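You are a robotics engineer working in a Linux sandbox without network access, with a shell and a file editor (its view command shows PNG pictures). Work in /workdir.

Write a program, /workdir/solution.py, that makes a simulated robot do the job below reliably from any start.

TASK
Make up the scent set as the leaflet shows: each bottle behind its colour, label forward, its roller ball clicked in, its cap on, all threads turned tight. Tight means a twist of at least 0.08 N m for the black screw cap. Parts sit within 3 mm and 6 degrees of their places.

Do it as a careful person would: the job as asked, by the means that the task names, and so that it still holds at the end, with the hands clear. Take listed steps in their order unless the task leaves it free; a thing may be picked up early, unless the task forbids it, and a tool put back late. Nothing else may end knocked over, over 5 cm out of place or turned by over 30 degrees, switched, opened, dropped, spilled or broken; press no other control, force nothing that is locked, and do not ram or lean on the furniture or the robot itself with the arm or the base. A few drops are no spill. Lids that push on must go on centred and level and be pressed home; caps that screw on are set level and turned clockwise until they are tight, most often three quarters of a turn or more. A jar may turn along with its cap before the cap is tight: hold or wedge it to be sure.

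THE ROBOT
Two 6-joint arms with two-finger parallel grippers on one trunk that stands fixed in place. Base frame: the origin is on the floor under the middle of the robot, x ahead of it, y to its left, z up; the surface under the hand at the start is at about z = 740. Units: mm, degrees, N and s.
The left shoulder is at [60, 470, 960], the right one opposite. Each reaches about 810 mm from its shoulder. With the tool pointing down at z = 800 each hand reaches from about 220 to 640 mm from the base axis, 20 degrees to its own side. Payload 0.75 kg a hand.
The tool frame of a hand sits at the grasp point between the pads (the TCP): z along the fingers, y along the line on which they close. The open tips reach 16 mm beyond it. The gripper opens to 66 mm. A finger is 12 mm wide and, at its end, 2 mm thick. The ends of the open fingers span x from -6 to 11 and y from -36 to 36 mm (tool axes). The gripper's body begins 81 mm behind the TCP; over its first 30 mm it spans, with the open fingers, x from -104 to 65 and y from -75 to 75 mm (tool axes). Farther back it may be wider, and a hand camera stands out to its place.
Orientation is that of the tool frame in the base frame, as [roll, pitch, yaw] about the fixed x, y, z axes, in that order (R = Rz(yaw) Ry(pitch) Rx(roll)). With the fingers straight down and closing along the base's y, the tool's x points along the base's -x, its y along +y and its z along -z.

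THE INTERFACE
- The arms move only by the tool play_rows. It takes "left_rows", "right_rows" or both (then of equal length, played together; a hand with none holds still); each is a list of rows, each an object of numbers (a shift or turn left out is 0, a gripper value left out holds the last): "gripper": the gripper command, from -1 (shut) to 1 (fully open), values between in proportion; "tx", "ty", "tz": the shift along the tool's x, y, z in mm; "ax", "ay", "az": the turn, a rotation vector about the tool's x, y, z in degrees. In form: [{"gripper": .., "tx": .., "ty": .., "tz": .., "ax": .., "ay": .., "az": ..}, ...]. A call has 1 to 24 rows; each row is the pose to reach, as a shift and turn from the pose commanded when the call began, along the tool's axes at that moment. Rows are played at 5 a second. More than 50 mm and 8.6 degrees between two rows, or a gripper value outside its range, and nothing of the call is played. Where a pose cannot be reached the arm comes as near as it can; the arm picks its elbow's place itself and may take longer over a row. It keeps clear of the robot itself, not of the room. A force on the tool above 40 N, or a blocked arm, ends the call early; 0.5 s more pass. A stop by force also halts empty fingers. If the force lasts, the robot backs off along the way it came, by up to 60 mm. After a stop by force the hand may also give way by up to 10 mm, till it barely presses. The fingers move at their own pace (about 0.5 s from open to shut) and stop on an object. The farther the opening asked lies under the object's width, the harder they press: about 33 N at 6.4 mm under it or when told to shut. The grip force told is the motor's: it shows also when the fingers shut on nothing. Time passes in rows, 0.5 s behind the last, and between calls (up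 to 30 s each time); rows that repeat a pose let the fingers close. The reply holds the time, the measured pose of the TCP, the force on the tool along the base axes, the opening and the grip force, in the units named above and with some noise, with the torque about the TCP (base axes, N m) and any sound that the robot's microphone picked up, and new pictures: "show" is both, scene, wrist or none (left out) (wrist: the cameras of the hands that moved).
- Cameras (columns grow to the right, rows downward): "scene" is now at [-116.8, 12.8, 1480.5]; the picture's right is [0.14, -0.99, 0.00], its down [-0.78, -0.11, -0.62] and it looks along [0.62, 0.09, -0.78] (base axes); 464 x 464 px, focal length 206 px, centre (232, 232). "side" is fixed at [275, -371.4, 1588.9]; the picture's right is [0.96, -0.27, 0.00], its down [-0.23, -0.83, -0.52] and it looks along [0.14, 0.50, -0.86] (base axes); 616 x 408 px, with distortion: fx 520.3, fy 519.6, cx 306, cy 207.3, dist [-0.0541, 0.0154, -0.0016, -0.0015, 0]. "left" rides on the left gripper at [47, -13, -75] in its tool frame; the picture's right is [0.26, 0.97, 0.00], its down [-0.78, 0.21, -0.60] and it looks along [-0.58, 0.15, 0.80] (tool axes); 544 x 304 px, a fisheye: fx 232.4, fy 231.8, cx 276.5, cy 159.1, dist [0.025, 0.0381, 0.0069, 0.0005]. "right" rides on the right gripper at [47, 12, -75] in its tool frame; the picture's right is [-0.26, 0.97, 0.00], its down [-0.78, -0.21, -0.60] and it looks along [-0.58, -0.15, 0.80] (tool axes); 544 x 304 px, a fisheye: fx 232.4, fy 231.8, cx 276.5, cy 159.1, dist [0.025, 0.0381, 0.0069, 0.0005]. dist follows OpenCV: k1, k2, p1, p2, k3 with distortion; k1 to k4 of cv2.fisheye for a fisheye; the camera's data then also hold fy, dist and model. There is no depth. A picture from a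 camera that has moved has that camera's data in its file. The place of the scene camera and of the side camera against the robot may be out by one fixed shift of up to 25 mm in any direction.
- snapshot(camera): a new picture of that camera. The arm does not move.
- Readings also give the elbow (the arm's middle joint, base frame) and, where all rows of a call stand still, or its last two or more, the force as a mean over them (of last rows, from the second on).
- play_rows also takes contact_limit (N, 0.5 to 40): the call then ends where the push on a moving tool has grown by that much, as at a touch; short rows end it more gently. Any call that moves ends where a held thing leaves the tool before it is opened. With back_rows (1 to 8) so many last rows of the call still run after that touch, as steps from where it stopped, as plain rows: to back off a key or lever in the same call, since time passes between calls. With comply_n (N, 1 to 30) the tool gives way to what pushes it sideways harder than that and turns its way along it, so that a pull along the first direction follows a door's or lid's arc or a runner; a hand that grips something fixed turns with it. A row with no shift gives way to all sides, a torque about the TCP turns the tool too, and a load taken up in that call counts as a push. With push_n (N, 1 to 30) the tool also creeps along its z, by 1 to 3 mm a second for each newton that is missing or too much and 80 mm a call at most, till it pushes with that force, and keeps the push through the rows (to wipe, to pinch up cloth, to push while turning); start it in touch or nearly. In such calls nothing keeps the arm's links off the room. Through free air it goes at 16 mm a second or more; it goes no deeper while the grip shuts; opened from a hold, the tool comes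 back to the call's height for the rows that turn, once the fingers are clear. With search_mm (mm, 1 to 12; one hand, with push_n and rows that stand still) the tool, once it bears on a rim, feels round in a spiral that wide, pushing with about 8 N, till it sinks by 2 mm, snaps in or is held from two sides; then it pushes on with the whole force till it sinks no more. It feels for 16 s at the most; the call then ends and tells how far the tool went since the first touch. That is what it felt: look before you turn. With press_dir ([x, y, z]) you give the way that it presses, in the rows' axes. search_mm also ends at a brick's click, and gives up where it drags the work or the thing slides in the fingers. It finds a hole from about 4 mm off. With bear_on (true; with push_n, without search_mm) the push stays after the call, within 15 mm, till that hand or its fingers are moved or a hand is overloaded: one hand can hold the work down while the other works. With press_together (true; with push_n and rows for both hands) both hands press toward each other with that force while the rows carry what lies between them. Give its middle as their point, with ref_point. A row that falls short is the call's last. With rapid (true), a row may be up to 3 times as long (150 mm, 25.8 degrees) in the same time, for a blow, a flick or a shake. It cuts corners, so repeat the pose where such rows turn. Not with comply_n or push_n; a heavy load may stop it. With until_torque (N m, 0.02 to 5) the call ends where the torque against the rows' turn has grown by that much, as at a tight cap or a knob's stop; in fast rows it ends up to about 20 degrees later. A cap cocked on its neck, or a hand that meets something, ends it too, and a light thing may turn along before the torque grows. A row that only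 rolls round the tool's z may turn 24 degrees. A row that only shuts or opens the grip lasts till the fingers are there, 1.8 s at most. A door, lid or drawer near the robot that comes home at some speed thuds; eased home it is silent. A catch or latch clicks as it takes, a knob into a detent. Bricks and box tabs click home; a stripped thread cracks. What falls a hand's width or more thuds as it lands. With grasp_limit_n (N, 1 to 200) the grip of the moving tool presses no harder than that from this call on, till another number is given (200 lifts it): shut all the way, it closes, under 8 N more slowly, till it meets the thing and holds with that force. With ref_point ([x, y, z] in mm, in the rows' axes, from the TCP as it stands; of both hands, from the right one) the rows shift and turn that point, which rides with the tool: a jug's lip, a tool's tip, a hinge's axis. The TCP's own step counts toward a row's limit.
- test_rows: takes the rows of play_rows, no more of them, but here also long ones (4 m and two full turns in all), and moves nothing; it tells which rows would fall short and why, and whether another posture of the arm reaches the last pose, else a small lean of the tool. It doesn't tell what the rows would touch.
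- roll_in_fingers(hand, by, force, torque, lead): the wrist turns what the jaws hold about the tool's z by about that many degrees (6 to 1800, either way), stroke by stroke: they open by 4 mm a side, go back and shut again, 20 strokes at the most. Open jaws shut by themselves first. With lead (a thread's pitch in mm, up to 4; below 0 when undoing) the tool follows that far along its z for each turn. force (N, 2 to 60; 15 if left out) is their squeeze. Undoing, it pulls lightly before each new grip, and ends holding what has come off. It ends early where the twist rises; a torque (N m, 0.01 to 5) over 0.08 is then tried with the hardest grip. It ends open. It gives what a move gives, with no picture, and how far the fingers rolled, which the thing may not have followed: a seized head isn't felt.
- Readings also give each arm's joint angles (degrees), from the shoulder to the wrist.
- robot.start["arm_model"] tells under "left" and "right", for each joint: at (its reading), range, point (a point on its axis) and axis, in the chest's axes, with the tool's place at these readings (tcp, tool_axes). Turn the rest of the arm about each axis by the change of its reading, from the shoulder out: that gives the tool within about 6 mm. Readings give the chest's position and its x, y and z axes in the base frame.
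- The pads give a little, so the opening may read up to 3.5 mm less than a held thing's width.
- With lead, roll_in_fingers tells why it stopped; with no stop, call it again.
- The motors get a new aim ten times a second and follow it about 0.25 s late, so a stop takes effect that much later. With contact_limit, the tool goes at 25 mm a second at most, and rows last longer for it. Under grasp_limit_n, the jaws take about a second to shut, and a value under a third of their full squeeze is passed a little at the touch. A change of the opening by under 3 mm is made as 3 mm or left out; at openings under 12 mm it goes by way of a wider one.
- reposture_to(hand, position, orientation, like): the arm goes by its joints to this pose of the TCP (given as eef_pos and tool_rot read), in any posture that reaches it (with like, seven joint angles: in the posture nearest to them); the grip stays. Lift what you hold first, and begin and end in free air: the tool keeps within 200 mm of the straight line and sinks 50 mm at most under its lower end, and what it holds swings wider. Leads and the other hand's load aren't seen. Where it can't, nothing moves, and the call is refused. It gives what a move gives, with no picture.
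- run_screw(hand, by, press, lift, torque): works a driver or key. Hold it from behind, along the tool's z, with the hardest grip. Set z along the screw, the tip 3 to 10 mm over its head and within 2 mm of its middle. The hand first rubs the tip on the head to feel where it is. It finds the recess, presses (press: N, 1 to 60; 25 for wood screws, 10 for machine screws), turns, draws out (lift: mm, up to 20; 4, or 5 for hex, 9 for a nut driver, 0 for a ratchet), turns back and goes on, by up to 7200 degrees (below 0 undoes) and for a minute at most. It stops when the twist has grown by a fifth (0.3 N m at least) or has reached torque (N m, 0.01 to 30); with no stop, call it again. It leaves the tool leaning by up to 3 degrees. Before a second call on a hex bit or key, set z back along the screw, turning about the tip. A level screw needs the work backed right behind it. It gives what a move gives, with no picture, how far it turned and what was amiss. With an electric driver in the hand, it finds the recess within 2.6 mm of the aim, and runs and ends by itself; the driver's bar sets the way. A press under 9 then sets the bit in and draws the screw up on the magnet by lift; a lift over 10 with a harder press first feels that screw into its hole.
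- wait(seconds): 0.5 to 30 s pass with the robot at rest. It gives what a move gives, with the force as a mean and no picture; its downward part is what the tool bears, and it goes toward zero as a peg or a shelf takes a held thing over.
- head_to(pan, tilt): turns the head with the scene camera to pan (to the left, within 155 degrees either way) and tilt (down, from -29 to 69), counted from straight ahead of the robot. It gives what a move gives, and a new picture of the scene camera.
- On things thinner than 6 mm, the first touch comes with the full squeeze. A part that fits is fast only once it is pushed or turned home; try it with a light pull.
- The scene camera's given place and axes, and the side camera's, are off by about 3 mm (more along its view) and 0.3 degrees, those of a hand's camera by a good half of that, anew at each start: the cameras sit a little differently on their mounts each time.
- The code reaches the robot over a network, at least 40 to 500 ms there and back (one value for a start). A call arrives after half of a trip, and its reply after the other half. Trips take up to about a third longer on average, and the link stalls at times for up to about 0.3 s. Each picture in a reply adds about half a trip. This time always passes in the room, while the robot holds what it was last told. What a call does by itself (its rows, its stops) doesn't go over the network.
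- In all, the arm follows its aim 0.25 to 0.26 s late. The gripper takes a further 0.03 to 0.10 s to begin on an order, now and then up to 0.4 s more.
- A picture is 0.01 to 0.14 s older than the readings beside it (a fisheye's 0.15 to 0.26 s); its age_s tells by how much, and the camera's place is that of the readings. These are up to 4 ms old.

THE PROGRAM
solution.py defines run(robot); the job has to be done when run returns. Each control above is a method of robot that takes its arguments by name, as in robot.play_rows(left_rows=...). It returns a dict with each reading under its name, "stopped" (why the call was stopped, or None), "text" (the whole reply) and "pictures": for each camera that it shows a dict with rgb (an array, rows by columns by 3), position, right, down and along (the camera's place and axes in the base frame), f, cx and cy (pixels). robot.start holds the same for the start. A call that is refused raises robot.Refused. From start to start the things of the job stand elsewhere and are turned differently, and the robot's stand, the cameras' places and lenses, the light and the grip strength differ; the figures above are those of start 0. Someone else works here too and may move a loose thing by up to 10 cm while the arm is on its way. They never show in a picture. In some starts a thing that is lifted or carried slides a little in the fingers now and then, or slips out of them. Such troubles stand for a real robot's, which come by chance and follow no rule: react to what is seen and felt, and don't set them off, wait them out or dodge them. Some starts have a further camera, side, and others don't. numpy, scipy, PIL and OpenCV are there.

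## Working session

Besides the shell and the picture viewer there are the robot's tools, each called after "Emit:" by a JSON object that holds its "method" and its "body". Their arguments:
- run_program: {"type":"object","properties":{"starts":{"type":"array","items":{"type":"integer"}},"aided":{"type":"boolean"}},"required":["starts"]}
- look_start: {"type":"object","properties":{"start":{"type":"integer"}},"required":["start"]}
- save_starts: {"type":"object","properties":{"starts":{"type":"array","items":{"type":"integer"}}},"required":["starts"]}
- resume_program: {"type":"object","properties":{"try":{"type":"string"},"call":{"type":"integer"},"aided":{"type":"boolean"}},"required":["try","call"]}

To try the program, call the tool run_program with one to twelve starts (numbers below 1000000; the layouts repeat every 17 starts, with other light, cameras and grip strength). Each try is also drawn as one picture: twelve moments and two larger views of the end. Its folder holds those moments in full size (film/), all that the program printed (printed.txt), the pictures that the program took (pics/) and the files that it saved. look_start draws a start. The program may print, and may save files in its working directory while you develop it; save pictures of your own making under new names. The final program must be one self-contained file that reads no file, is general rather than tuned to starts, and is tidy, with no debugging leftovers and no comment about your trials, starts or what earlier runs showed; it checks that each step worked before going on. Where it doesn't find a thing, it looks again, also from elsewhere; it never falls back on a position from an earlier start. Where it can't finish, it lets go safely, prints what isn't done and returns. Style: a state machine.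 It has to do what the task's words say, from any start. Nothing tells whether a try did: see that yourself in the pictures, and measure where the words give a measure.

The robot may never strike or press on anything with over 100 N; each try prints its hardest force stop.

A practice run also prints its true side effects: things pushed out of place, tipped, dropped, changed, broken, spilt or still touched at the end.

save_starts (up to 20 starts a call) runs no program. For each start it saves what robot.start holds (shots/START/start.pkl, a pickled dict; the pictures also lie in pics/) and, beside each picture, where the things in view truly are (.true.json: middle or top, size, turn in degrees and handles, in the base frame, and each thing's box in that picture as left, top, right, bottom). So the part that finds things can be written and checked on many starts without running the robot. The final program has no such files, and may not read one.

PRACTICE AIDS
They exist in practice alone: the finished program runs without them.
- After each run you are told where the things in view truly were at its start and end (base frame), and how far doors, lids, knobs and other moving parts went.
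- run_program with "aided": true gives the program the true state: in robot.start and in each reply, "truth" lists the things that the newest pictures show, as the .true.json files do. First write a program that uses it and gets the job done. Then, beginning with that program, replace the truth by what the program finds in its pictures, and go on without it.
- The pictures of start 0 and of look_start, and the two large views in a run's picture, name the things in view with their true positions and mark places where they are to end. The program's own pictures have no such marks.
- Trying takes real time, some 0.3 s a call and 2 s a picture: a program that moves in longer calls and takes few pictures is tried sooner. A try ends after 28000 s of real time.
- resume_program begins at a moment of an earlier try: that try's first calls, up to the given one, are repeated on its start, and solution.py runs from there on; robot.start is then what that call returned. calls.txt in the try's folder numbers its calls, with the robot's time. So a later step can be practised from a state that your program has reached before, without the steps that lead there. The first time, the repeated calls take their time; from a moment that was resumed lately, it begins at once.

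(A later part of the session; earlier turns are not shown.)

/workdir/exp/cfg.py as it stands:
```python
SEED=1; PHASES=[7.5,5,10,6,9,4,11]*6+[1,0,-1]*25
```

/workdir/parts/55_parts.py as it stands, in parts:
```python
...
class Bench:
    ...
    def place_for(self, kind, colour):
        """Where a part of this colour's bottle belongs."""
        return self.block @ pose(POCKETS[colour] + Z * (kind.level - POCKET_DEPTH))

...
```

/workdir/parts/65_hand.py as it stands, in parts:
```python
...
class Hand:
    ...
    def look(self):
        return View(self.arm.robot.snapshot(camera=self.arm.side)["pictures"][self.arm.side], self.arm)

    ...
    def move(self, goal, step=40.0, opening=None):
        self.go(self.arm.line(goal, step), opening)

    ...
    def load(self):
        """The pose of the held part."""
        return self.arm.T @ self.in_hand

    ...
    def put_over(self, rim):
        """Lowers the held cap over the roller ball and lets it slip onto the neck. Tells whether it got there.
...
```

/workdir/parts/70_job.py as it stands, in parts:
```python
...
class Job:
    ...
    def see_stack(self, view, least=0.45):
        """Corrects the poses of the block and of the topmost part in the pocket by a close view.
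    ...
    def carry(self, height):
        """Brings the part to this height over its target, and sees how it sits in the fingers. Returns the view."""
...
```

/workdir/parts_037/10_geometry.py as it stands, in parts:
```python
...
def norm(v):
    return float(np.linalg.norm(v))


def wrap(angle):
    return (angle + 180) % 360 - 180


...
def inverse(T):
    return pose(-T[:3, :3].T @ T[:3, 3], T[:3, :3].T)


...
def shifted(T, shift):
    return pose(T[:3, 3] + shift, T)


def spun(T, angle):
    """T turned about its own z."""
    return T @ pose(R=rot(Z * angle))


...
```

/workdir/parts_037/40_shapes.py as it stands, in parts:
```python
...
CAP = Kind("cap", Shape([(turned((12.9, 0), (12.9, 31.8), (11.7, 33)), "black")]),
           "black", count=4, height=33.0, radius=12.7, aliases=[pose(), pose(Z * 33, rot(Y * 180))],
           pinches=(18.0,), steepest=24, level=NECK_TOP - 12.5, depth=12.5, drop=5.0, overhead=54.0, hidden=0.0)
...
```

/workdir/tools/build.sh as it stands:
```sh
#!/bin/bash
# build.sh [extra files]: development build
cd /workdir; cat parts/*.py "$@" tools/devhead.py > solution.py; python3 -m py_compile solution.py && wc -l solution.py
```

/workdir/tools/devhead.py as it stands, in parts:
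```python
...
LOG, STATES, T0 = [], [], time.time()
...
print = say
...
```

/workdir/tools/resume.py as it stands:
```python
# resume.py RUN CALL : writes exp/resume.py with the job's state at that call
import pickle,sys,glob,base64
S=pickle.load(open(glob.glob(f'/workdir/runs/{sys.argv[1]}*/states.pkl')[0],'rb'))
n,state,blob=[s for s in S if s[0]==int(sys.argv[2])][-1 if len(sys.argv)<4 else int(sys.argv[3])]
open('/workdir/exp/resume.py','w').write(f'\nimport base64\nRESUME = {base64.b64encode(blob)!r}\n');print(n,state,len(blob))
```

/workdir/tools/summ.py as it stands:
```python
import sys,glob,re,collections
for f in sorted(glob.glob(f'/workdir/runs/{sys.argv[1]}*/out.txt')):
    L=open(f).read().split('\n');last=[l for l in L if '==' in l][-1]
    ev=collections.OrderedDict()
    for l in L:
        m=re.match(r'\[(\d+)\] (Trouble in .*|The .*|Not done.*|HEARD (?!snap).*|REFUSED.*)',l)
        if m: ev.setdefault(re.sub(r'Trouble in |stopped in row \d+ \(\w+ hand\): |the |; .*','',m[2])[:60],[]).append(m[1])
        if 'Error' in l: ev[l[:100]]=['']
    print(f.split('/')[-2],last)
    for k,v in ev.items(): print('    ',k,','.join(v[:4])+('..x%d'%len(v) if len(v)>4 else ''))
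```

Emit:
{"method": "run_program", "body": {"starts": [251,252,253,254,255,256,257,258,259,260,261,262], "aided": true}}

```text
start 251: the program ran to its end; ended at 1020 s after 521 calls; force stops 0; side effects: none; picture: runs/046_start251/film.png
truly, at the start (base frame, mm): marble tester block middle [455.0, -31.0, 769.0], turned 1.0 degrees; pink scent bottle middle [402.0, 323.0, 790.0], turned -93.0 degrees; green scent bottle middle [497.0, 255.0, 790.0], turned -81.0 degrees; purple scent bottle middle [407.0, 248.0, 790.0], turned -77.0 degrees; orange scent bottle middle [491.0, 330.0, 790.0], turned -90.0 degrees; roller ball middle [411.0, -107.0, 768.0], turned -86.0 degrees; black screw cap middle [407.0, -173.0, 769.0], turned -86.0 degrees; roller ball middle [455.0, -104.0, 768.0], turned -86.0 degrees; black screw cap middle [463.0, -189.0, 765.0], turned 172.0 degrees; roller ball middle [499.0, -101.0, 768.0], turned -86.0 degrees; black screw cap middle [507.0, -166.0, 769.0], turned -86.0 degrees; roller ball middle [543.0, -98.0, 768.0], turned -86.0 degrees; black screw cap middle [557.0, -174.0, 769.0], turned -86.0 degrees; blue work board middle [464.0, 77.0, 752.0], turned -86.0 degrees; scent set leaflet middle [689.0, 101.0, 873.0], turned -82.0 degrees
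truly, at the end (base frame, mm): marble tester block middle [260.0, -25.0, 757.0], turned 83.0 degrees; pink scent bottle middle [241.0, -106.0, 787.0], turned 82.0 degrees; green scent bottle middle [248.0, -51.0, 788.0], turned 81.0 degrees; purple scent bottle middle [254.0, 4.0, 787.0], turned 81.0 degrees; orange scent bottle middle [260.0, 58.0, 787.0], turned 81.0 degrees; roller ball middle [241.0, -106.0, 829.0], turned -5.0 degrees; black screw cap middle [248.0, -51.0, 829.0], turned 130.0 degrees; roller ball middle [248.0, -51.0, 829.0], turned 173.0 degrees; black screw cap middle [241.0, -106.0, 829.0], turned -172.0 degrees; roller ball middle [254.0, 4.0, 829.0], turned -126.0 degrees; black screw cap middle [254.0, 4.0, 829.0], turned 131.0 degrees; roller ball middle [260.0, 58.0, 829.0], turned -21.0 degrees; black screw cap middle [260.0, 58.0, 829.0], turned 144.0 degrees; towel middle [612.0, 525.0, 766.0], its own corners [[625.0, 433.0, 743.0], [674.0, 524.0, 743.0], [657.0, 641.0, 743.0], [565.0, 444.0, 773.0]], 20% lying open; yellow t-shirt middle [718.0, -371.0, 778.0], its own corners (two of the hem, then the upper outer ends) [[800.0, -357.0, 745.0], [730.0, -374.0, 745.0], [667.0, -272.0, 745.0], [781.0, -441.0, 745.0]], the middle of its top edge [632.0, -353.0, 747.0], 20% lying open

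start 252: the program ran to its end; ended at 1003 s after 561 calls; force stops 0; side effects: none; picture: runs/046_start252/film.png
truly, at the start (base frame, mm): marble tester block middle [396.0, 85.0, 769.0], turned -130.0 degrees; pink scent bottle middle [418.0, 311.0, 790.0], turned -94.0 degrees; green scent bottle middle [519.0, 241.0, 790.0], turned -85.0 degrees; purple scent bottle middle [417.0, 236.0, 790.0], turned 41.0 degrees; orange scent bottle middle [504.0, 322.0, 790.0], turned -158.0 degrees; roller ball middle [394.0, -84.0, 761.0], turned 141.0 degrees; black screw cap middle [396.0, -178.0, 769.0], turned -90.0 degrees; roller ball middle [450.0, -114.0, 768.0], turned -90.0 degrees; black screw cap middle [446.0, -191.0, 769.0], turned -90.0 degrees; roller ball middle [494.0, -114.0, 768.0], turned -90.0 degrees; black screw cap middle [496.0, -179.0, 769.0], turned -90.0 degrees; roller ball middle [538.0, -114.0, 768.0], turned -90.0 degrees; black screw cap middle [546.0, -191.0, 769.0], turned -90.0 degrees; blue work board middle [473.0, 66.0, 752.0], turned -90.0 degrees; scent set leaflet middle [698.0, 41.0, 873.0], turned -95.0 degrees
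truly, at the end (base frame, mm): marble tester block middle [274.0, -18.0, 757.0], turned -91.0 degrees; pink scent bottle middle [284.0, 64.0, 787.0], turned -93.0 degrees; green scent bottle middle [283.0, 9.0, 787.0], turned -93.0 degrees; purple scent bottle middle [282.0, -46.0, 787.0], turned -93.0 degrees; orange scent bottle middle [282.0, -101.0, 787.0], turned -93.0 degrees; roller ball middle [284.0, 64.0, 829.0], turned -122.0 degrees; black screw cap middle [284.0, 64.0, 829.0], turned 178.0 degrees; roller ball middle [283.0, 9.0, 829.0], turned 43.0 degrees; black screw cap middle [283.0, 9.0, 829.0], turned 145.0 degrees; roller ball middle [282.0, -46.0, 829.0], turned 176.0 degrees; black screw cap middle [282.0, -46.0, 829.0], turned 177.0 degrees; roller ball middle [282.0, -101.0, 829.0], turned 162.0 degrees; black screw cap middle [282.0, -101.0, 829.0], turned -4.0 degrees; towel middle [655.0, 501.0, 766.0], its own corners [[660.0, 409.0, 743.0], [717.0, 496.0, 743.0], [708.0, 613.0, 743.0], [601.0, 424.0, 773.0]], 20% lying open; yellow t-shirt middle [691.0, -400.0, 778.0], its own corners (two of the hem, then the upper outer ends) [[774.0, -392.0, 745.0], [702.0, -404.0, 745.0], [648.0, -297.0, 745.0], [749.0, -474.0, 745.0]], the middle of its top edge [607.0, -375.0, 747.0], 20% lying open; white washing tub middle [695.0, -390.0, 775.0], turned 90.0 degrees

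start 253: the program ran to its end; ended at 1299 s after 582 calls; force stops 0; side effects: none; picture: runs/046_start253/film.png
truly, at the start (base frame, mm): marble tester block middle [365.0, 122.0, 768.0], turned -59.0 degrees; pink scent bottle middle [394.0, 374.0, 790.0], turned -91.0 degrees; green scent bottle middle [492.0, 310.0, 790.0], turned -79.0 degrees; purple scent bottle middle [402.0, 299.0, 790.0], turned -75.0 degrees; orange scent bottle middle [483.0, 384.0, 790.0], turned -88.0 degrees; roller ball middle [421.0, -56.0, 768.0], turned -84.0 degrees; black screw cap middle [419.0, -121.0, 769.0], turned -84.0 degrees; roller ball middle [465.0, -51.0, 768.0], turned -84.0 degrees; black screw cap middle [470.0, -128.0, 769.0], turned -84.0 degrees; roller ball middle [509.0, -46.0, 768.0], turned -84.0 degrees; black screw cap middle [519.0, -110.0, 769.0], turned -84.0 degrees; roller ball middle [552.0, -41.0, 768.0], turned -84.0 degrees; black screw cap middle [586.0, -134.0, 765.0], turned -105.0 degrees; blue work board middle [467.0, 131.0, 752.0], turned -84.0 degrees; scent set leaflet middle [686.0, 182.0, 873.0], turned -85.0 degrees
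truly, at the end (base frame, mm): marble tester block middle [264.0, -24.0, 757.0], turned -87.0 degrees; pink scent bottle middle [268.0, 59.0, 787.0], turned -90.0 degrees; green scent bottle middle [271.0, 4.0, 787.0], turned -89.0 degrees; purple scent bottle middle [274.0, -51.0, 787.0], turned -88.0 degrees; orange scent bottle middle [277.0, -106.0, 787.0], turned -89.0 degrees; roller ball middle [268.0, 59.0, 829.0], turned 10.0 degrees; black screw cap middle [271.0, 4.0, 829.0], turned -174.0 degrees; roller ball middle [271.0, 4.0, 829.0], turned 22.0 degrees; black screw cap middle [274.0, -51.0, 829.0], turned 152.0 degrees; roller ball middle [274.0, -51.0, 829.0], turned 50.0 degrees; black screw cap middle [277.0, -106.0, 829.0], turned 128.0 degrees; roller ball middle [277.0, -106.0, 829.0], turned 156.0 degrees; black screw cap middle [268.0, 59.0, 829.0], turned 89.0 degrees; towel middle [596.0, 584.0, 766.0], its own corners [[612.0, 493.0, 743.0], [658.0, 586.0, 743.0], [636.0, 702.0, 743.0], [552.0, 501.0, 773.0]], 20% lying open; blue work board middle [465.0, 130.0, 752.0], turned -84.0 degrees

start 254: the program ran to its end; ended at 1137 s after 549 calls; force stops 0; side effects: none; picture: runs/046_start254/film.png
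truly, at the start (base frame, mm): marble tester block middle [432.0, 160.0, 769.0], turned -121.0 degrees; pink scent bottle middle [468.0, 393.0, 790.0], turned -98.0 degrees; green scent bottle middle [561.0, 304.0, 790.0], turned 115.0 degrees; purple scent bottle middle [467.0, 318.0, 790.0], turned -82.0 degrees; orange scent bottle middle [558.0, 391.0, 790.0], turned -95.0 degrees; roller ball middle [438.0, -37.0, 768.0], turned -91.0 degrees; black screw cap middle [427.0, -101.0, 769.0], turned -91.0 degrees; roller ball middle [482.0, -38.0, 768.0], turned -91.0 degrees; black screw cap middle [477.0, -115.0, 769.0], turned -91.0 degrees; roller ball middle [526.0, -39.0, 768.0], turned -91.0 degrees; black screw cap middle [527.0, -104.0, 769.0], turned -91.0 degrees; roller ball middle [570.0, -40.0, 768.0], turned -91.0 degrees; black screw cap middle [577.0, -117.0, 769.0], turned -91.0 degrees; blue work board middle [508.0, 142.0, 752.0], turned -91.0 degrees; scent set leaflet middle [722.0, 214.0, 873.0], turned -90.0 degrees
truly, at the end (base frame, mm): marble tester block middle [272.0, -19.0, 757.0], turned -90.0 degrees; pink scent bottle middle [280.0, 64.0, 787.0], turned -92.0 degrees; green scent bottle middle [280.0, 9.0, 787.0], turned -92.0 degrees; purple scent bottle middle [281.0, -46.0, 787.0], turned -93.0 degrees; orange scent bottle middle [281.0, -101.0, 787.0], turned -92.0 degrees; roller ball middle [280.0, 64.0, 829.0], turned -3.0 degrees; black screw cap middle [280.0, 64.0, 829.0], turned 146.0 degrees; roller ball middle [280.0, 9.0, 829.0], turned -3.0 degrees; black screw cap middle [280.0, 9.0, 829.0], turned 111.0 degrees; roller ball middle [281.0, -46.0, 829.0], turned 51.0 degrees; black screw cap middle [281.0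, -46.0, 829.0], turned 115.0 degrees; roller ball middle [281.0, -101.0, 829.0], turned 145.0 degrees; black screw cap middle [281.0, -101.0, 829.0], turned 162.0 degrees; blue work board middle [507.0, 141.0, 752.0], turned -91.0 degrees

start 255: the program ran to its end; ended at 912 s after 546 calls; force stops 0; side effects: none; picture: runs/046_start255/film.png
truly, at the start (base frame, mm): marble tester block middle [440.0, 108.0, 769.0], turned 13.0 degrees; pink scent bottle middle [420.0, 325.0, 790.0], turned -96.0 degrees; green scent bottle middle [500.0, 266.0, 790.0], turned 153.0 degrees; purple scent bottle middle [405.0, 269.0, 790.0], turned 75.0 degrees; orange scent bottle middle [510.0, 327.0, 790.0], turned -93.0 degrees; roller ball middle [408.0, -105.0, 768.0], turned -89.0 degrees; black screw cap middle [401.0, -171.0, 769.0], turned -89.0 degrees; roller ball middle [452.0, -104.0, 768.0], turned -89.0 degrees; black screw cap middle [451.0, -181.0, 769.0], turned -89.0 degrees; roller ball middle [496.0, -103.0, 768.0], turned -89.0 degrees; black screw cap middle [501.0, -168.0, 769.0], turned -89.0 degrees; roller ball middle [540.0, -102.0, 768.0], turned -89.0 degrees; black screw cap middle [551.0, -179.0, 769.0], turned -89.0 degrees; blue work board middle [470.0, 76.0, 752.0], turned -89.0 degrees; scent set leaflet middle [707.0, 86.0, 873.0], turned -83.0 degrees; yellow t-shirt middle [702.0, -384.0, 778.0], its own corners (two of the hem, then the upper outer ends) [[784.0, -374.0, 745.0], [713.0, -387.0, 745.0], [656.0, -283.0, 745.0], [761.0, -457.0, 745.0]], the middle of its top edge [617.0, -362.0, 747.0], 20% lying open
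truly, at the end (base frame, mm): marble tester block middle [266.0, -24.0, 757.0], turned 90.0 degrees; pink scent bottle middle [257.0, -106.0, 787.0], turned 87.0 degrees; green scent bottle middle [257.0, -51.0, 787.0], turned 89.0 degrees; purple scent bottle middle [257.0, 4.0, 787.0], turned 87.0 degrees; orange scent bottle middle [258.0, 59.0, 787.0], turned 87.0 degrees; roller ball middle [257.0, -106.0, 829.0], turned -16.0 degrees; black screw cap middle [257.0, -106.0, 829.0], turned 164.0 degrees; roller ball middle [257.0, -51.0, 829.0], turned 166.0 degrees; black screw cap middle [257.0, -51.0, 829.0], turned -171.0 degrees; roller ball middle [257.0, 4.0, 829.0], turned -106.0 degrees; black screw cap middle [257.0, 4.0, 829.0], turned 178.0 degrees; roller ball middle [258.0, 59.0, 829.0], turned -16.0 degrees; black screw cap middle [258.0, 59.0, 829.0], turned 149.0 degrees; towel middle [640.0, 516.0, 766.0], its own corners [[648.0, 423.0, 743.0], [702.0, 512.0, 743.0], [690.0, 630.0, 743.0], [589.0, 437.0, 773.0]], 20% lying open; yellow t-shirt middle [702.0, -384.0, 778.0], its own corners (two of the hem, then the upper outer ends) [[784.0, -374.0, 745.0], [713.0, -387.0, 745.0], [656.0, -283.0, 745.0], [761.0, -457.0, 745.0]], the middle of its top edge [617.0, -362.0, 747.0], 20% lying open; white washing tub middle [705.0, -374.0, 775.0], turned 91.0 degrees

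start 256: the program ran to its end; ended at 916 s after 511 calls; force stops 0; side effects: none; picture: runs/046_start256/film.png
truly, at the start (base frame, mm): marble tester block middle [476.0, 85.0, 769.0], turned 153.0 degrees; pink scent bottle middle [474.0, 265.0, 790.0], turned -101.0 degrees; green scent bottle middle [558.0, 184.0, 790.0], turned -89.0 degrees; purple scent bottle middle [468.0, 190.0, 790.0], turned -85.0 degrees; orange scent bottle middle [564.0, 259.0, 790.0], turned -98.0 degrees; roller ball middle [421.0, -162.0, 768.0], turned -94.0 degrees; black screw cap middle [407.0, -226.0, 769.0], turned -94.0 degrees; roller ball middle [465.0, -165.0, 768.0], turned -94.0 degrees; black screw cap middle [456.0, -242.0, 769.0], turned -94.0 degrees; roller ball middle [509.0, -169.0, 768.0], turned -94.0 degrees; black screw cap middle [507.0, -234.0, 769.0], turned -94.0 degrees; roller ball middle [553.0, -172.0, 768.0], turned -94.0 degrees; black screw cap middle [556.0, -249.0, 769.0], turned -94.0 degrees; blue work board middle [500.0, 13.0, 752.0], turned -94.0 degrees; scent set leaflet middle [714.0, -73.0, 873.0], turned -95.0 degrees
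truly, at the end (base frame, mm): marble tester block middle [261.0, -22.0, 757.0], turned 93.0 degrees; pink scent bottle middle [256.0, -104.0, 787.0], turned 90.0 degrees; green scent bottle middle [253.0, -49.0, 787.0], turned 90.0 degrees; purple scent bottle middle [251.0, 5.0, 787.0], turned 90.0 degrees; orange scent bottle middle [248.0, 60.0, 787.0], turned 90.0 degrees; roller ball middle [256.0, -104.0, 829.0], turned -50.0 degrees; black screw cap middle [256.0, -104.0, 829.0], turned 176.0 degrees; roller ball middle [253.0, -49.0, 829.0], turned 175.0 degrees; black screw cap middle [253.0, -49.0, 829.0], turned 147.0 degrees; roller ball middle [251.0, 5.0, 829.0], turned -91.0 degrees; black screw cap middle [251.0, 5.0, 829.0], turned -177.0 degrees; roller ball middle [248.0, 60.0, 829.0], turned -4.0 degrees; black screw cap middle [248.0, 60.0, 829.0], turned 134.0 degrees; yellow t-shirt middle [686.0, -468.0, 778.0], its own corners (two of the hem, then the upper outer ends) [[769.0, -465.0, 745.0], [697.0, -472.0, 745.0], [650.0, -362.0, 745.0], [739.0, -546.0, 745.0]], the middle of its top edge [604.0, -437.0, 747.0], 20% lying open; white washing tub middle [691.0, -458.0, 775.0], turned 86.0 degrees; towel middle [712.0, 434.0, 766.0], its own corners [[710.0, 341.0, 743.0], [773.0, 424.0, 743.0], [772.0, 542.0, 743.0], [653.0, 361.0, 773.0]], 20% lying open

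start 257: the program ran to its end; ended at 934 s after 554 calls; force stops 0; side effects: none; picture: runs/046_start257/film.png
truly, at the start (base frame, mm): marble tester block middle [500.0, 104.0, 769.0], turned -15.0 degrees; pink scent bottle middle [490.0, 292.0, 790.0], turned -96.0 degrees; green scent bottle middle [582.0, 219.0, 790.0], turned -84.0 degrees; purple scent bottle middle [493.0, 230.0, 790.0], turned -119.0 degrees; orange scent bottle middle [580.0, 294.0, 790.0], turned -93.0 degrees; roller ball middle [478.0, -138.0, 768.0], turned -89.0 degrees; black screw cap middle [470.0, -203.0, 769.0], turned -89.0 degrees; roller ball middle [522.0, -137.0, 768.0], turned -89.0 degrees; black screw cap middle [520.0, -214.0, 769.0], turned -89.0 degrees; roller ball middle [566.0, -137.0, 768.0], turned -89.0 degrees; black screw cap middle [570.0, -201.0, 769.0], turned -89.0 degrees; roller ball middle [610.0, -136.0, 768.0], turned -89.0 degrees; black screw cap middle [620.0, -212.0, 769.0], turned -89.0 degrees; blue work board middle [540.0, 43.0, 752.0], turned -89.0 degrees
truly, at the end (base frame, mm): marble tester block middle [275.0, -24.0, 757.0], turned -85.0 degrees; pink scent bottle middle [277.0, 59.0, 787.0], turned -88.0 degrees; green scent bottle middle [282.0, 4.0, 787.0], turned -88.0 degrees; purple scent bottle middle [286.0, -51.0, 787.0], turned -88.0 degrees; orange scent bottle middle [291.0, -106.0, 787.0], turned -88.0 degrees; roller ball middle [277.0, 59.0, 829.0], turned 18.0 degrees; black screw cap middle [277.0, 59.0, 829.0], turned 140.0 degrees; roller ball middle [282.0, 4.0, 829.0], turned 34.0 degrees; black screw cap middle [282.0, 4.0, 829.0], turned 169.0 degrees; roller ball middle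 [286.0, -51.0, 829.0], turned 167.0 degrees; black screw cap middle [286.0, -51.0, 829.0], turned 137.0 degrees; roller ball middle [291.0, -106.0, 829.0], turned 134.0 degrees; black screw cap middle [291.0, -106.0, 829.0], turned 154.0 degrees; towel middle [711.0, 483.0, 766.0], its own corners [[719.0, 390.0, 743.0], [773.0, 478.0, 743.0], [762.0, 596.0, 743.0], [660.0, 404.0, 773.0]], 20% lying open

start 258: the program ran to its end; ended at 1005 s after 554 calls; force stops 0; side effects: none; picture: runs/046_start258/film.png
truly, at the start (base frame, mm): marble tester block middle [453.0, 154.0, 769.0], turned -143.0 degrees; pink scent bottle middle [426.0, 368.0, 790.0], turned 53.0 degrees; green scent bottle middle [522.0, 305.0, 790.0], turned 70.0 degrees; purple scent bottle middle [444.0, 307.0, 790.0], turned -79.0 degrees; orange scent bottle middle [532.0, 385.0, 790.0], turned -92.0 degrees; roller ball middle [434.0, -48.0, 768.0], turned -88.0 degrees; black screw cap middle [427.0, -114.0, 769.0], turned -88.0 degrees; roller ball middle [478.0, -47.0, 768.0], turned -88.0 degrees; black screw cap middle [477.0, -124.0, 769.0], turned -88.0 degrees; roller ball middle [522.0, -46.0, 768.0], turned -88.0 degrees; black screw cap middle [526.0, -111.0, 769.0], turned -88.0 degrees; roller ball middle [566.0, -45.0, 768.0], turned -88.0 degrees; black screw cap middle [577.0, -121.0, 769.0], turned -88.0 degrees; blue work board middle [494.0, 133.0, 752.0], turned -88.0 degrees; scent set leaflet middle [709.0, 114.0, 873.0], turned -89.0 degrees
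truly, at the end (base frame, mm): marble tester block middle [265.0, -21.0, 757.0], turned -90.0 degrees; pink scent bottle middle [273.0, 61.0, 787.0], turned -92.0 degrees; green scent bottle middle [274.0, 6.0, 787.0], turned -92.0 degrees; purple scent bottle middle [274.0, -49.0, 787.0], turned -92.0 degrees; orange scent bottle middle [275.0, -104.0, 787.0], turned -92.0 degrees; roller ball middle [273.0, 61.0, 829.0], turned 2.0 degrees; black screw cap middle [273.0, 61.0, 829.0], turned 136.0 degrees; roller ball middle [274.0, 6.0, 829.0], turned 1.0 degrees; black screw cap middle [274.0, 6.0, 829.0], turned 120.0 degrees; roller ball middle [274.0, -49.0, 829.0], turned 54.0 degrees; black screw cap middle [274.0, -49.0, 829.0], turned 108.0 degrees; roller ball middle [275.0, -104.0, 829.0], turned 150.0 degrees; black screw cap middle [275.0, -104.0, 829.0], turned 165.0 degrees; towel middle [661.0, 575.0, 766.0], its own corners [[669.0, 482.0, 743.0], [723.0, 571.0, 743.0], [710.0, 689.0, 743.0], [610.0, 495.0, 773.0]], 20% lying open; blue work board middle [494.0, 133.0, 752.0], turned -88.0 degrees

start 259: the program ran to its end; ended at 1114 s after 652 calls; force stops 0; side effects: none; picture: runs/046_start259/film.png
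truly, at the start (base frame, mm): marble tester block middle [399.0, 129.0, 769.0], turned 166.0 degrees; pink scent bottle middle [400.0, 340.0, 790.0], turned -92.0 degrees; green scent bottle middle [497.0, 274.0, 790.0], turned -80.0 degrees; purple scent bottle middle [396.0, 247.0, 790.0], turned 171.0 degrees; orange scent bottle middle [490.0, 348.0, 790.0], turned -89.0 degrees; roller ball middle [419.0, -90.0, 768.0], turned -85.0 degrees; black screw cap middle [407.0, -158.0, 765.0], turned 68.0 degrees; roller ball middle [463.0, -86.0, 768.0], turned -85.0 degrees; black screw cap middle [472.0, -178.0, 766.0], turned 131.0 degrees; roller ball middle [507.0, -82.0, 768.0], turned -85.0 degrees; black screw cap middle [516.0, -146.0, 769.0], turned -85.0 degrees; roller ball middle [550.0, -78.0, 768.0], turned -85.0 degrees; black screw cap middle [567.0, -154.0, 769.0], turned -85.0 degrees; blue work board middle [468.0, 95.0, 752.0], turned -85.0 degrees; scent set leaflet middle [697.0, 131.0, 873.0], turned -81.0 degrees; yellow t-shirt middle [731.0, -347.0, 778.0], its own corners (two of the hem, then the upper outer ends) [[813.0, -332.0, 745.0], [743.0, -350.0, 745.0], [678.0, -249.0, 745.0], [796.0, -416.0, 745.0]], the middle of its top edge [645.0, -331.0, 747.0], 20% lying open
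truly, at the end (base frame, mm): marble tester block middle [261.0, -22.0, 757.0], turned 93.0 degrees; pink scent bottle middle [257.0, -105.0, 788.0], turned 90.0 degrees; green scent bottle middle [254.0, -50.0, 787.0], turned 90.0 degrees; purple scent bottle middle [251.0, 5.0, 787.0], turned 92.0 degrees; orange scent bottle middle [248.0, 60.0, 787.0], turned 90.0 degrees; roller ball middle [257.0, -105.0, 829.0], turned 168.0 degrees; black screw cap middle [254.0, -50.0, 829.0], turned -75.0 degrees; roller ball middle [254.0, -50.0, 829.0], turned 162.0 degrees; black screw cap middle [257.0, -105.0, 829.0], turned -91.0 degrees; roller ball middle [251.0, 5.0, 829.0], turned -130.0 degrees; black screw cap middle [251.0, 5.0, 829.0], turned 150.0 degrees; roller ball middle [248.0, 60.0, 829.0], turned -8.0 degrees; black screw cap middle [248.0, 60.0, 829.0], turned 142.0 degrees; towel middle [607.0, 546.0, 766.0], its own corners [[621.0, 454.0, 743.0], [669.0, 547.0, 743.0], [649.0, 663.0, 743.0], [561.0, 464.0, 773.0]], 20% lying open

start 260: the program ran to its end; ended at 1127 s after 560 calls; force stops 0; side effects: none; picture: runs/046_start260/film.png
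truly, at the start (base frame, mm): marble tester block middle [419.0, 76.0, 770.0], turned -112.0 degrees; pink scent bottle middle [433.0, 325.0, 790.0], turned -95.0 degrees; green scent bottle middle [516.0, 249.0, 790.0], turned 27.0 degrees; purple scent bottle middle [436.0, 250.0, 790.0], turned -79.0 degrees; orange scent bottle middle [517.0, 347.0, 790.0], turned -115.0 degrees; roller ball middle [428.0, -106.0, 768.0], turned -88.0 degrees; black screw cap middle [422.0, -171.0, 769.0], turned -88.0 degrees; roller ball middle [472.0, -104.0, 768.0], turned -88.0 degrees; black screw cap middle [472.0, -181.0, 769.0], turned -88.0 degrees; roller ball middle [516.0, -102.0, 768.0], turned -88.0 degrees; black screw cap middle [522.0, -167.0, 769.0], turned -88.0 degrees; roller ball middle [560.0, -101.0, 768.0], turned -88.0 degrees; black screw cap middle [572.0, -177.0, 769.0], turned -88.0 degrees; blue work board middle [487.0, 77.0, 752.0], turned -88.0 degrees; scent set leaflet middle [725.0, 93.0, 873.0], turned -95.0 degrees
truly, at the end (base frame, mm): marble tester block middle [261.0, -20.0, 757.0], turned -90.0 degrees; pink scent bottle middle [271.0, 62.0, 787.0], turned -93.0 degrees; green scent bottle middle [270.0, 7.0, 787.0], turned -93.0 degrees; purple scent bottle middle [270.0, -48.0, 787.0], turned -91.0 degrees; orange scent bottle middle [270.0, -103.0, 787.0], turned -93.0 degrees; roller ball middle [271.0, 62.0, 829.0], turned 13.0 degrees; black screw cap middle [271.0, 62.0, 829.0], turned 144.0 degrees; roller ball middle [270.0, 7.0, 829.0], turned 44.0 degrees; black screw cap middle [270.0, 7.0, 829.0], turned 164.0 degrees; roller ball middle [270.0, -48.0, 829.0], turned 166.0 degrees; black screw cap middle [270.0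, -48.0, 829.0], turned 121.0 degrees; roller ball middle [270.0, -103.0, 829.0], turned 149.0 degrees; black screw cap middle [270.0, -103.0, 829.0], turned 180.0 degrees; towel middle [650.0, 519.0, 766.0], its own corners [[659.0, 427.0, 743.0], [712.0, 516.0, 743.0], [698.0, 634.0, 743.0], [600.0, 440.0, 773.0]], 20% lying open

start 261: the program ran to its end; ended at 1048 s after 572 calls; force stops 0; side effects: none; picture: runs/046_start261/film.png
truly, at the start (base frame, mm): marble tester block middle [462.0, 129.0, 770.0], turned 72.0 degrees; pink scent bottle middle [407.0, 361.0, 790.0], turned -91.0 degrees; green scent bottle middle [504.0, 297.0, 790.0], turned -79.0 degrees; purple scent bottle middle [415.0, 287.0, 790.0], turned -75.0 degrees; orange scent bottle middle [496.0, 371.0, 790.0], turned -88.0 degrees; roller ball middle [432.0, -68.0, 768.0], turned -84.0 degrees; black screw cap middle [431.0, -153.0, 765.0], turned -122.0 degrees; roller ball middle [476.0, -64.0, 768.0], turned -84.0 degrees; black screw cap middle [484.0, -159.0, 765.0], turned 80.0 degrees; roller ball middle [520.0, -59.0, 768.0], turned -84.0 degrees; black screw cap middle [530.0, -123.0, 769.0], turned -84.0 degrees; roller ball middle [564.0, -54.0, 768.0], turned -84.0 degrees; black screw cap middle [581.0, -130.0, 769.0], turned -84.0 degrees; blue work board middle [479.0, 118.0, 752.0], turned -84.0 degrees
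truly, at the end (base frame, mm): marble tester block middle [278.0, -24.0, 757.0], turned 91.0 degrees; pink scent bottle middle [269.0, -107.0, 787.0], turned 88.0 degrees; green scent bottle middle [269.0, -52.0, 787.0], turned 88.0 degrees; purple scent bottle middle [268.0, 3.0, 787.0], turned 88.0 degrees; orange scent bottle middle [268.0, 58.0, 787.0], turned 91.0 degrees; roller ball middle [269.0, -107.0, 829.0], turned 157.0 degrees; black screw cap middle [269.0, -107.0, 829.0], turned -153.0 degrees; roller ball middle [269.0, -52.0, 829.0], turned 133.0 degrees; black screw cap middle [293.0, -27.0, 790.0], turned 156.0 degrees; roller ball middle [268.0, 3.0, 829.0], turned -127.0 degrees; black screw cap middle [269.0, -52.0, 829.0], turned 139.0 degrees; roller ball middle [268.0, 58.0, 829.0], turned -4.0 degrees; black screw cap middle [268.0, 3.0, 829.0], turned 153.0 degrees; towel middle [610.0, 571.0, 766.0], its own corners [[626.0, 479.0, 743.0], [672.0, 572.0, 743.0], [650.0, 688.0, 743.0], [566.0, 488.0, 773.0]], 20% lying open; blue work board middle [478.0, 117.0, 752.0], turned -84.0 degrees

start 262: the program ran to its end; ended at 1074 s after 667 calls; force stops 1, the hardest at 40 N; side effects: none; picture: runs/046_start262/film.png
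truly, at the start (base frame, mm): marble tester block middle [436.0, 141.0, 767.0], turned -60.0 degrees; pink scent bottle middle [486.0, 367.0, 790.0], turned -95.0 degrees; green scent bottle middle [578.0, 295.0, 790.0], turned -83.0 degrees; purple scent bottle middle [488.0, 292.0, 790.0], turned -79.0 degrees; orange scent bottle middle [590.0, 353.0, 790.0], turned -12.0 degrees; roller ball middle [479.0, -64.0, 768.0], turned -88.0 degrees; black screw cap middle [472.0, -129.0, 769.0], turned -88.0 degrees; roller ball middle [523.0, -62.0, 768.0], turned -88.0 degrees; black screw cap middle [523.0, -139.0, 769.0], turned -88.0 degrees; roller ball middle [567.0, -61.0, 768.0], turned -88.0 degrees; black screw cap middle [572.0, -126.0, 769.0], turned -88.0 degrees; roller ball middle [611.0, -59.0, 768.0], turned -88.0 degrees; black screw cap middle [623.0, -136.0, 769.0], turned -88.0 degrees; blue work board middle [539.0, 118.0, 752.0], turned -88.0 degrees
truly, at the end (base frame, mm): marble tester block middle [265.0, -21.0, 757.0], turned -88.0 degrees; pink scent bottle middle [271.0, 62.0, 787.0], turned -90.0 degrees; green scent bottle middle [273.0, 7.0, 787.0], turned -90.0 degrees; purple scent bottle middle [275.0, -48.0, 787.0], turned -90.0 degrees; orange scent bottle middle [277.0, -103.0, 787.0], turned -91.0 degrees; roller ball middle [271.0, 62.0, 829.0], turned -14.0 degrees; black screw cap middle [271.0, 62.0, 829.0], turned 136.0 degrees; roller ball middle [273.0, 7.0, 829.0], turned 18.0 degrees; black screw cap middle [273.0, 7.0, 829.0], turned 122.0 degrees; roller ball middle [277.0, -103.0, 829.0], turned -168.0 degrees; black screw cap middle [275.0, -48.0, 829.0], turned 152.0 degrees; roller ball middle [275.0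, -48.0, 829.0], turned -131.0 degrees; black screw cap middle [277.0, -103.0, 829.0], turned 166.0 degrees
```

```bash
cd /workdir && python3 tools/summ.py 046 2>&1 | cut -c1-200 | grep -v "== finish" | head -40; grep -nE "Trouble|Not done|not where|took cap|lowered|stack cap|== (set_down|find|finish)|examine |cocked|found cap" runs/046_start261/out.txt | sed -E 's/^[0-9]+://; s/ +/ /g; s/ real.*//' | grep -v "== examine" | cut -c1-120 | tail -50
```

```text
     The cap is not where it was. 469
     The cap is not where it was. 340
     insert: roller ball does not go into its place 245
     insert: orange bottle does not go into its place 201
     The cap is not where it was. 419,559
     screw_cap: cap is not screwed home 539
     fetch: cap cannot be taken in a grip that will do 567,568,569,570..x8
     Not done for orange bottle: screwing its cap tight. 572
     insert: roller ball does not go into its place 291,311,333
     click_roller: right arm fell short: force on tool passed its 370
[52] == set_down None t=123
[64] examine [ 1. -0.29]
[70] took cap right 23.2 [18.06 0.07 16.03] [18.9 0. 14.88]
[72] == set_down None t=148
[86] took cap right 23.2 [13.86 -0.05 24.17] [14.38 0. 25.04]
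[88] == set_down None t=167
[196] examine [ 1.56 -0.68 0. -1. ]
[354] took cap right 23.8 [-1.91 -0.03 31.1 ] [-2.74 -0. 30.61]
[361] lowered [ 0.26 -1.09 4.03] 1.1 12
[366] stack cap 1.0 [ 0.04 -0.82 7.69]
[378] stack cap 1.0 [-0.7 -0.8 5.22]
[390] stack cap 1.0 [-0.6 -0.84 2.76]
[402] stack cap 1.0 [ 0.25 -0.3 0.43]
[407] took cap right 23.2 [ 0.72 0.03 31.21] [ 1. -0. 31.]
[415] lowered [0.32 1.78 3.86] 1.6 0
[419] stack cap 0.0 [-0. -0. 12.5]
[419] The cap is not where it was.
[419] == find green t=673
[422] stack cap 0.0 [-0. -0. 0.]
[424] stack cap 0.04 [-0.04 -0.14 -1.98]
[424] cocked 0.21
[431] found cap [287.89 -23.37 790.29] 180 [2. 0.]
[436] took cap right 23.8 [ 4.86 -0.05 30.58] [ 4.74 -0. 30.61]
[444] lowered [-0.49 0.66 2.45] 1.8 14
[448] stack cap 0.93 [ 0.12 -0.66 6.25]
[460] stack cap 0.95 [-0.45 -0.1 3.46]
[472] stack cap 0.9 [-0.86 0.25 1.65]
[485] stack cap 0.84 [ 0.24 -0.09 -0.28]
[492] took cap right 23.8 [ 8. -0.11 30.23] [ 8.32 -0. 29.44]
[499] lowered [-0.07 1.17 3.1 ] 2.3 25
[503] stack cap 0.91 [ 0. -0.15 7.29]
[515] stack cap 0.88 [-0.69 -0.69 4.16]
[527] stack cap 0.86 [-0.51 -0.89 1.88]
[539] stack cap 0.69 [-0.12 -0.33 5.08]
[539] Trouble in screw_cap: the cap is not screwed home
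[544] stack cap 0.88 [-0.08 -0.12 -0.87]
[556] stack cap 0.89 [-0.31 -0.17 -1.13]
[559] The cap is not where it was.
[559] == find orange t=947
[567] found cap [287.18 -23.76 789.77] 180 [2. 0.]
[567] Trouble in fetch: the cap cannot be taken in a grip that will do
[568] Trouble in fetch: the cap cannot be taken in a grip that will do
[569] Trouble in fetch: the cap cannot be taken in a grip that will do
[570] Trouble in fetch: the cap cannot be taken in a grip that will do
[571] Trouble in fetch: the cap cannot be taken in a grip that will do
[571] Trouble in fetch: the cap cannot be taken in a grip that will do
[571] Trouble in fetch: the cap cannot be taken in a grip that will do
[571] Trouble in fetch: the cap cannot be taken in a grip that will do
[571] == finish orange t=1013
[572] Not done for the orange bottle: screwing its cap tight.
```

```bash
cd /workdir && cat > tools/t_drop.py <<'E'
import glob,re,sys,numpy as np
for r in sys.argv[1:]:
    rows=[]
    for d in sorted(glob.glob(f'/workdir/runs/{r}*')):
        L=[(int(m[1]),m[2]) for m in (re.match(r'\[(\d+)\]\s+(.*)',l) for l in open(d+'/out.txt')) if m]
        for i,(c,t) in enumerate(L):
            if t.startswith('lowered'):
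                p=np.array(re.findall(r'\[(.*?)\]',t)[0].split(),float);push,lean=map(float,t.split(']')[1].split())
                nxt=next((u for _,u in L[i+1:] if u.startswith('stack')),'stack cap 0')
                bad=float(nxt.split()[2])<0.45 if 'cap' in nxt else None
                rows.append((p[2],np.hypot(*p[:2]),push,bad))
                if bad: print('EVENT',d[-12:],c,p,push,lean)
    rows.sort();print(r,len(rows),' '.join(f"{h:.0f}/{o:.1f}{'p' if push>7 else ''}{'!' if bad else ''}" for h,o,push,bad in rows))
E
python3 tools/t_drop.py 032 037 046; for s in $(grep -l "The cap is not" runs/046*/out.txt); do echo $s; grep -A14 -m1 "The cap is not" $s | sed -E 's/ +/ /g; s/ real.*//' | grep -E "cocked|found|see |took|stack"; done
```

```text
EVENT 032_start218 536 [0.09 0.54 3.  ] 4.2 12.0
EVENT 032_start221 284 [-0.1  -0.8   2.98] 4.2 1.0
032 47 -0/2.9 0/1.0 1/0.9 1/1.3 1/0.7 1/2.1 1/0.2 2/0.6 2/0.2 2/1.0 2/1.1 2/0.8 2/1.4 2/0.8 2/1.4 2/1.3 3/1.3 3/0.9 3/0.2 3/0.6 3/1.6 3/1.0 3/0.2 3/1.1 3/0.1 3/0.8! 3/0.5! 3/0.4 3/1.1 3/1.0 3/1.2 3/1.4 3/0.5 3/1.4 4/1.9 4/0.1 4/0.7 4/0.8 4/0.7 4/1.7 4/1.9 4/0.5 5/1.9 5/2.0 6/1.7 9/0.9p 11/8.7p
EVENT 037_start243 455 [ 0.03  0.98 -0.71] 10.6 11.0
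037 40 -5/0.7 -5/1.6 -5/0.9 -5/0.7 -4/1.2 -4/0.4 -4/0.7 -4/0.3 -4/0.6 -4/1.3 -3/0.4 -3/1.4 -3/0.4 -3/0.6 -3/0.2 -3/0.4 -2/0.9 -2/0.8 -2/1.5 -2/0.6 -2/0.7 -2/0.2 -2/1.3 -2/1.3 -1/2.7 -1/1.0p! -1/0.4 -1/0.7 -1/2.5p -1/0.3 -0/2.3p -0/1.0 0/3.9p 0/1.7 0/2.3p 0/1.9 0/0.9p 1/1.9 1/2.9p 1/0.7
EVENT 046_start261 415 [0.32 1.78 3.86] 1.6 0.0
046 48 1/1.5 2/0.5 2/1.2 2/0.6 2/1.1 2/1.3 2/0.8 3/1.5 3/0.7 3/1.1 3/0.8 3/1.2 3/1.1 3/0.7 3/0.9 3/0.7 3/1.7 3/0.7 4/1.0 4/0.2 4/0.9 4/0.9 4/1.8! 4/1.2 4/1.2 4/1.2 4/0.6 4/1.6 4/1.1 4/0.8 4/0.8 4/1.1 4/1.5 5/2.1 5/1.5 5/1.7 5/1.9 5/1.2 5/1.2 5/2.2 5/1.5 5/1.2 6/0.9 6/1.7 6/0.5 6/2.7 6/1.9 6/1.3
runs/046_start255/out.txt
[475] found cap [ 496.99 -155.67 769.09] 0 [ 0. -3.]
[478] see cap 1.0 [ 0.54 0.42 -0.2 -0. -0. -0. ]
[486] took cap right 23.4 [ 4.44 -0.03 28.85] [ 4.74 0. 30.61]
[489] stack roller ball 0.85 [ 0.81 -0.73 -0. ]
runs/046_start256/out.txt
[346] found cap [ 421.44 -206.12 769.34] 0 [ 0. -3.]
[348] see cap 1.0 [ 0.02 -0.42 -0.17 -0. -0. -0. ]
[351] took cap right 23.8 [ 1.21 -0.01 31.72] [ 1. -0. 31.]
[354] stack roller ball 0.75 [0.25 0.14 0. ]
runs/046_start261/out.txt
[422] stack cap 0.0 [-0. -0. 0.]
[424] stack cap 0.04 [-0.04 -0.14 -1.98]
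[424] cocked 0.21
[431] found cap [287.89 -23.37 790.29] 180 [2. 0.]
[433] see cap 1.0 [ 0.75 0.36 0.45 -0. 0. -0. ]
[436] took cap right 23.8 [ 4.86 -0.05 30.58] [ 4.74 -0. 30.61]
```

```bash
cd /workdir && python3 - <<'E'
import pickle,numpy as np
w=lambda a:(a+180)%360-180
for run,c in (('032_start218',533),('032_start221',279),('037_start243',454),('043_start360',525),('043_start346',443),('046_start261',414)):
    st,log=pickle.load(open(f'runs/{run}/log.pkl','rb'))
    while log[c-1][0]!='snapshot': c-=1
    T=log[c-1][2]['truth'];cap=max((t for t in T if 'cap' in t['name']),key=lambda t:t['centre'][2])
    n=lambda word:min((t for t in T if word in t['name']),key=lambda t:np.linalg.norm(np.subtract(t['centre'],cap['centre'])[:2]))
    b,r=n('bottle'),n('roller');b0=[t for t in st['truth'] if t['name']==b['name']]
    print(run,b['name'],'cap',cap['yaw'],'bottle',b['yaw'],'rel',w(cap['yaw']-b['yaw']),'roller',r['yaw'],w(cap['yaw']-r['yaw']),w(r['yaw']-b['yaw']),'b0',b0[0]['yaw'] if b0 else None)
E
cat > exp/stress.py <<'E'

def experiment(job, rec):
    hand, arm = job.hand, job.hand.arm
    job.see_stack(job.carry(CAP.overhead))
    stack = job.bench.stacks[job.colour]
    def rel():
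        T = next(d for k, kw, d in LOG[::-1] if k == "snapshot")["truth"]
        b = next(t for t in T if job.colour in t["name"]); cap = min((t for t in T if "cap" in t["name"]), key=lambda t: norm(np.subtract(t["centre"], b["centre"])[:2]))
        return wrap(cap["yaw"] - b["yaw"]), cap["centre"], cap["tilt"], b["centre"]
    hand.move(spun(hand.load, wrap(REL - rel()[0])) @ inverse(hand.in_hand), step=6)
    job.see_stack(hand.look())
    rim = shifted(job.bench.place_for(CAP, job.colour), Z * CAP.depth); rim[:2, 3] = stack[-1].T[:2, 3]
    hand.put_over(rim); a = rel()
    rec.wait(seconds=0.5); hand.look()
    builtins.print("STRESS", a, rel())
E
python3 tools/resume.py 043_start360 517; echo "REL=27" > exp/cfg.py; tools/build.sh exp/resume.py exp/cfg.py exp/stress.py
```

```text
032_start218 orange scent bottle cap -179.0 bottle -88.0 rel -91.0 roller 150.0 31.0 -122.0 b0 -158.0
032_start221 pink scent bottle cap -16.0 bottle 88.0 rel -104.0 roller -16.0 0.0 -104.0 b0 -96.0
037_start243 orange scent bottle cap 162.0 bottle -94.0 rel -104.0 roller 162.0 0.0 -104.0 b0 -115.0
043_start360 purple scent bottle cap -57.0 bottle -88.0 rel 31.0 roller 48.0 -105.0 136.0 b0 -79.0
043_start346 green scent bottle cap 167.0 bottle 91.0 rel 76.0 roller 141.0 26.0 50.0 b0 -79.0
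046_start261 green scent bottle cap 165.0 bottle 90.0 rel 75.0 roller 135.0 30.0 45.0 b0 -79.0
517 insert 21759
2389 solution.py
```

Emit:
{"method": "resume_program", "body": {"try": "043_start360", "call": 517, "aided": true}}

```text
start 360: the program ran to its end; ended at 810 s after 11 calls; force stops 0; side effects: none; picture: runs/047_start360/film.png
truly, at the start (base frame, mm): marble tester block middle [453.0, 154.0, 769.0], turned -143.0 degrees; pink scent bottle middle [426.0, 367.0, 790.0], turned 53.0 degrees; green scent bottle middle [522.0, 305.0, 790.0], turned 70.0 degrees; purple scent bottle middle [444.0, 307.0, 790.0], turned -79.0 degrees; orange scent bottle middle [532.0, 385.0, 790.0], turned -92.0 degrees; roller ball middle [434.0, -49.0, 768.0], turned -88.0 degrees; black screw cap middle [426.0, -114.0, 769.0], turned -88.0 degrees; roller ball middle [478.0, -47.0, 768.0], turned -88.0 degrees; black screw cap middle [477.0, -124.0, 769.0], turned -88.0 degrees; roller ball middle [522.0, -46.0, 768.0], turned -88.0 degrees; black screw cap middle [526.0, -111.0, 769.0], turned -88.0 degrees; roller ball middle [566.0, -45.0, 768.0], turned -88.0 degrees; black screw cap middle [577.0, -121.0, 769.0], turned -88.0 degrees; blue work board middle [494.0, 133.0, 752.0], turned -88.0 degrees; scent set leaflet middle [709.0, 114.0, 873.0], turned -89.0 degrees
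truly, at the end (base frame, mm): marble tester block middle [256.0, -27.0, 757.0], turned -89.0 degrees; pink scent bottle middle [263.0, 55.0, 787.0], turned -92.0 degrees; green scent bottle middle [264.0, 0.0, 787.0], turned -92.0 degrees; purple scent bottle middle [265.0, -55.0, 787.0], turned -88.0 degrees; orange scent bottle middle [266.0, -110.0, 787.0], turned -89.0 degrees; black screw cap middle [263.0, 55.0, 829.0], turned 136.0 degrees; black screw cap middle [264.0, 0.0, 829.0], turned 121.0 degrees; black screw cap middle [265.0, -55.0, 837.0], turned -61.0 degrees; roller ball middle [266.0, -110.0, 829.0], turned 138.0 degrees; black screw cap middle [575.0, -122.0, 769.0], turned -88.0 degrees; blue work board middle [493.0, 132.0, 752.0], turned -88.0 degrees; towel middle [661.0, 575.0, 766.0], its own corners [[669.0, 482.0, 743.0], [723.0, 571.0, 743.0], [710.0, 688.0, 743.0], [610.0, 495.0, 773.0]], 20% lying open
STRESS (27.0, [265.0, -53.0, 850.0], 1, [265.0, -54.0, 788.0]) (27.0, [265.0, -55.0, 837.0], 0, [265.0, -55.0, 787.0])
```

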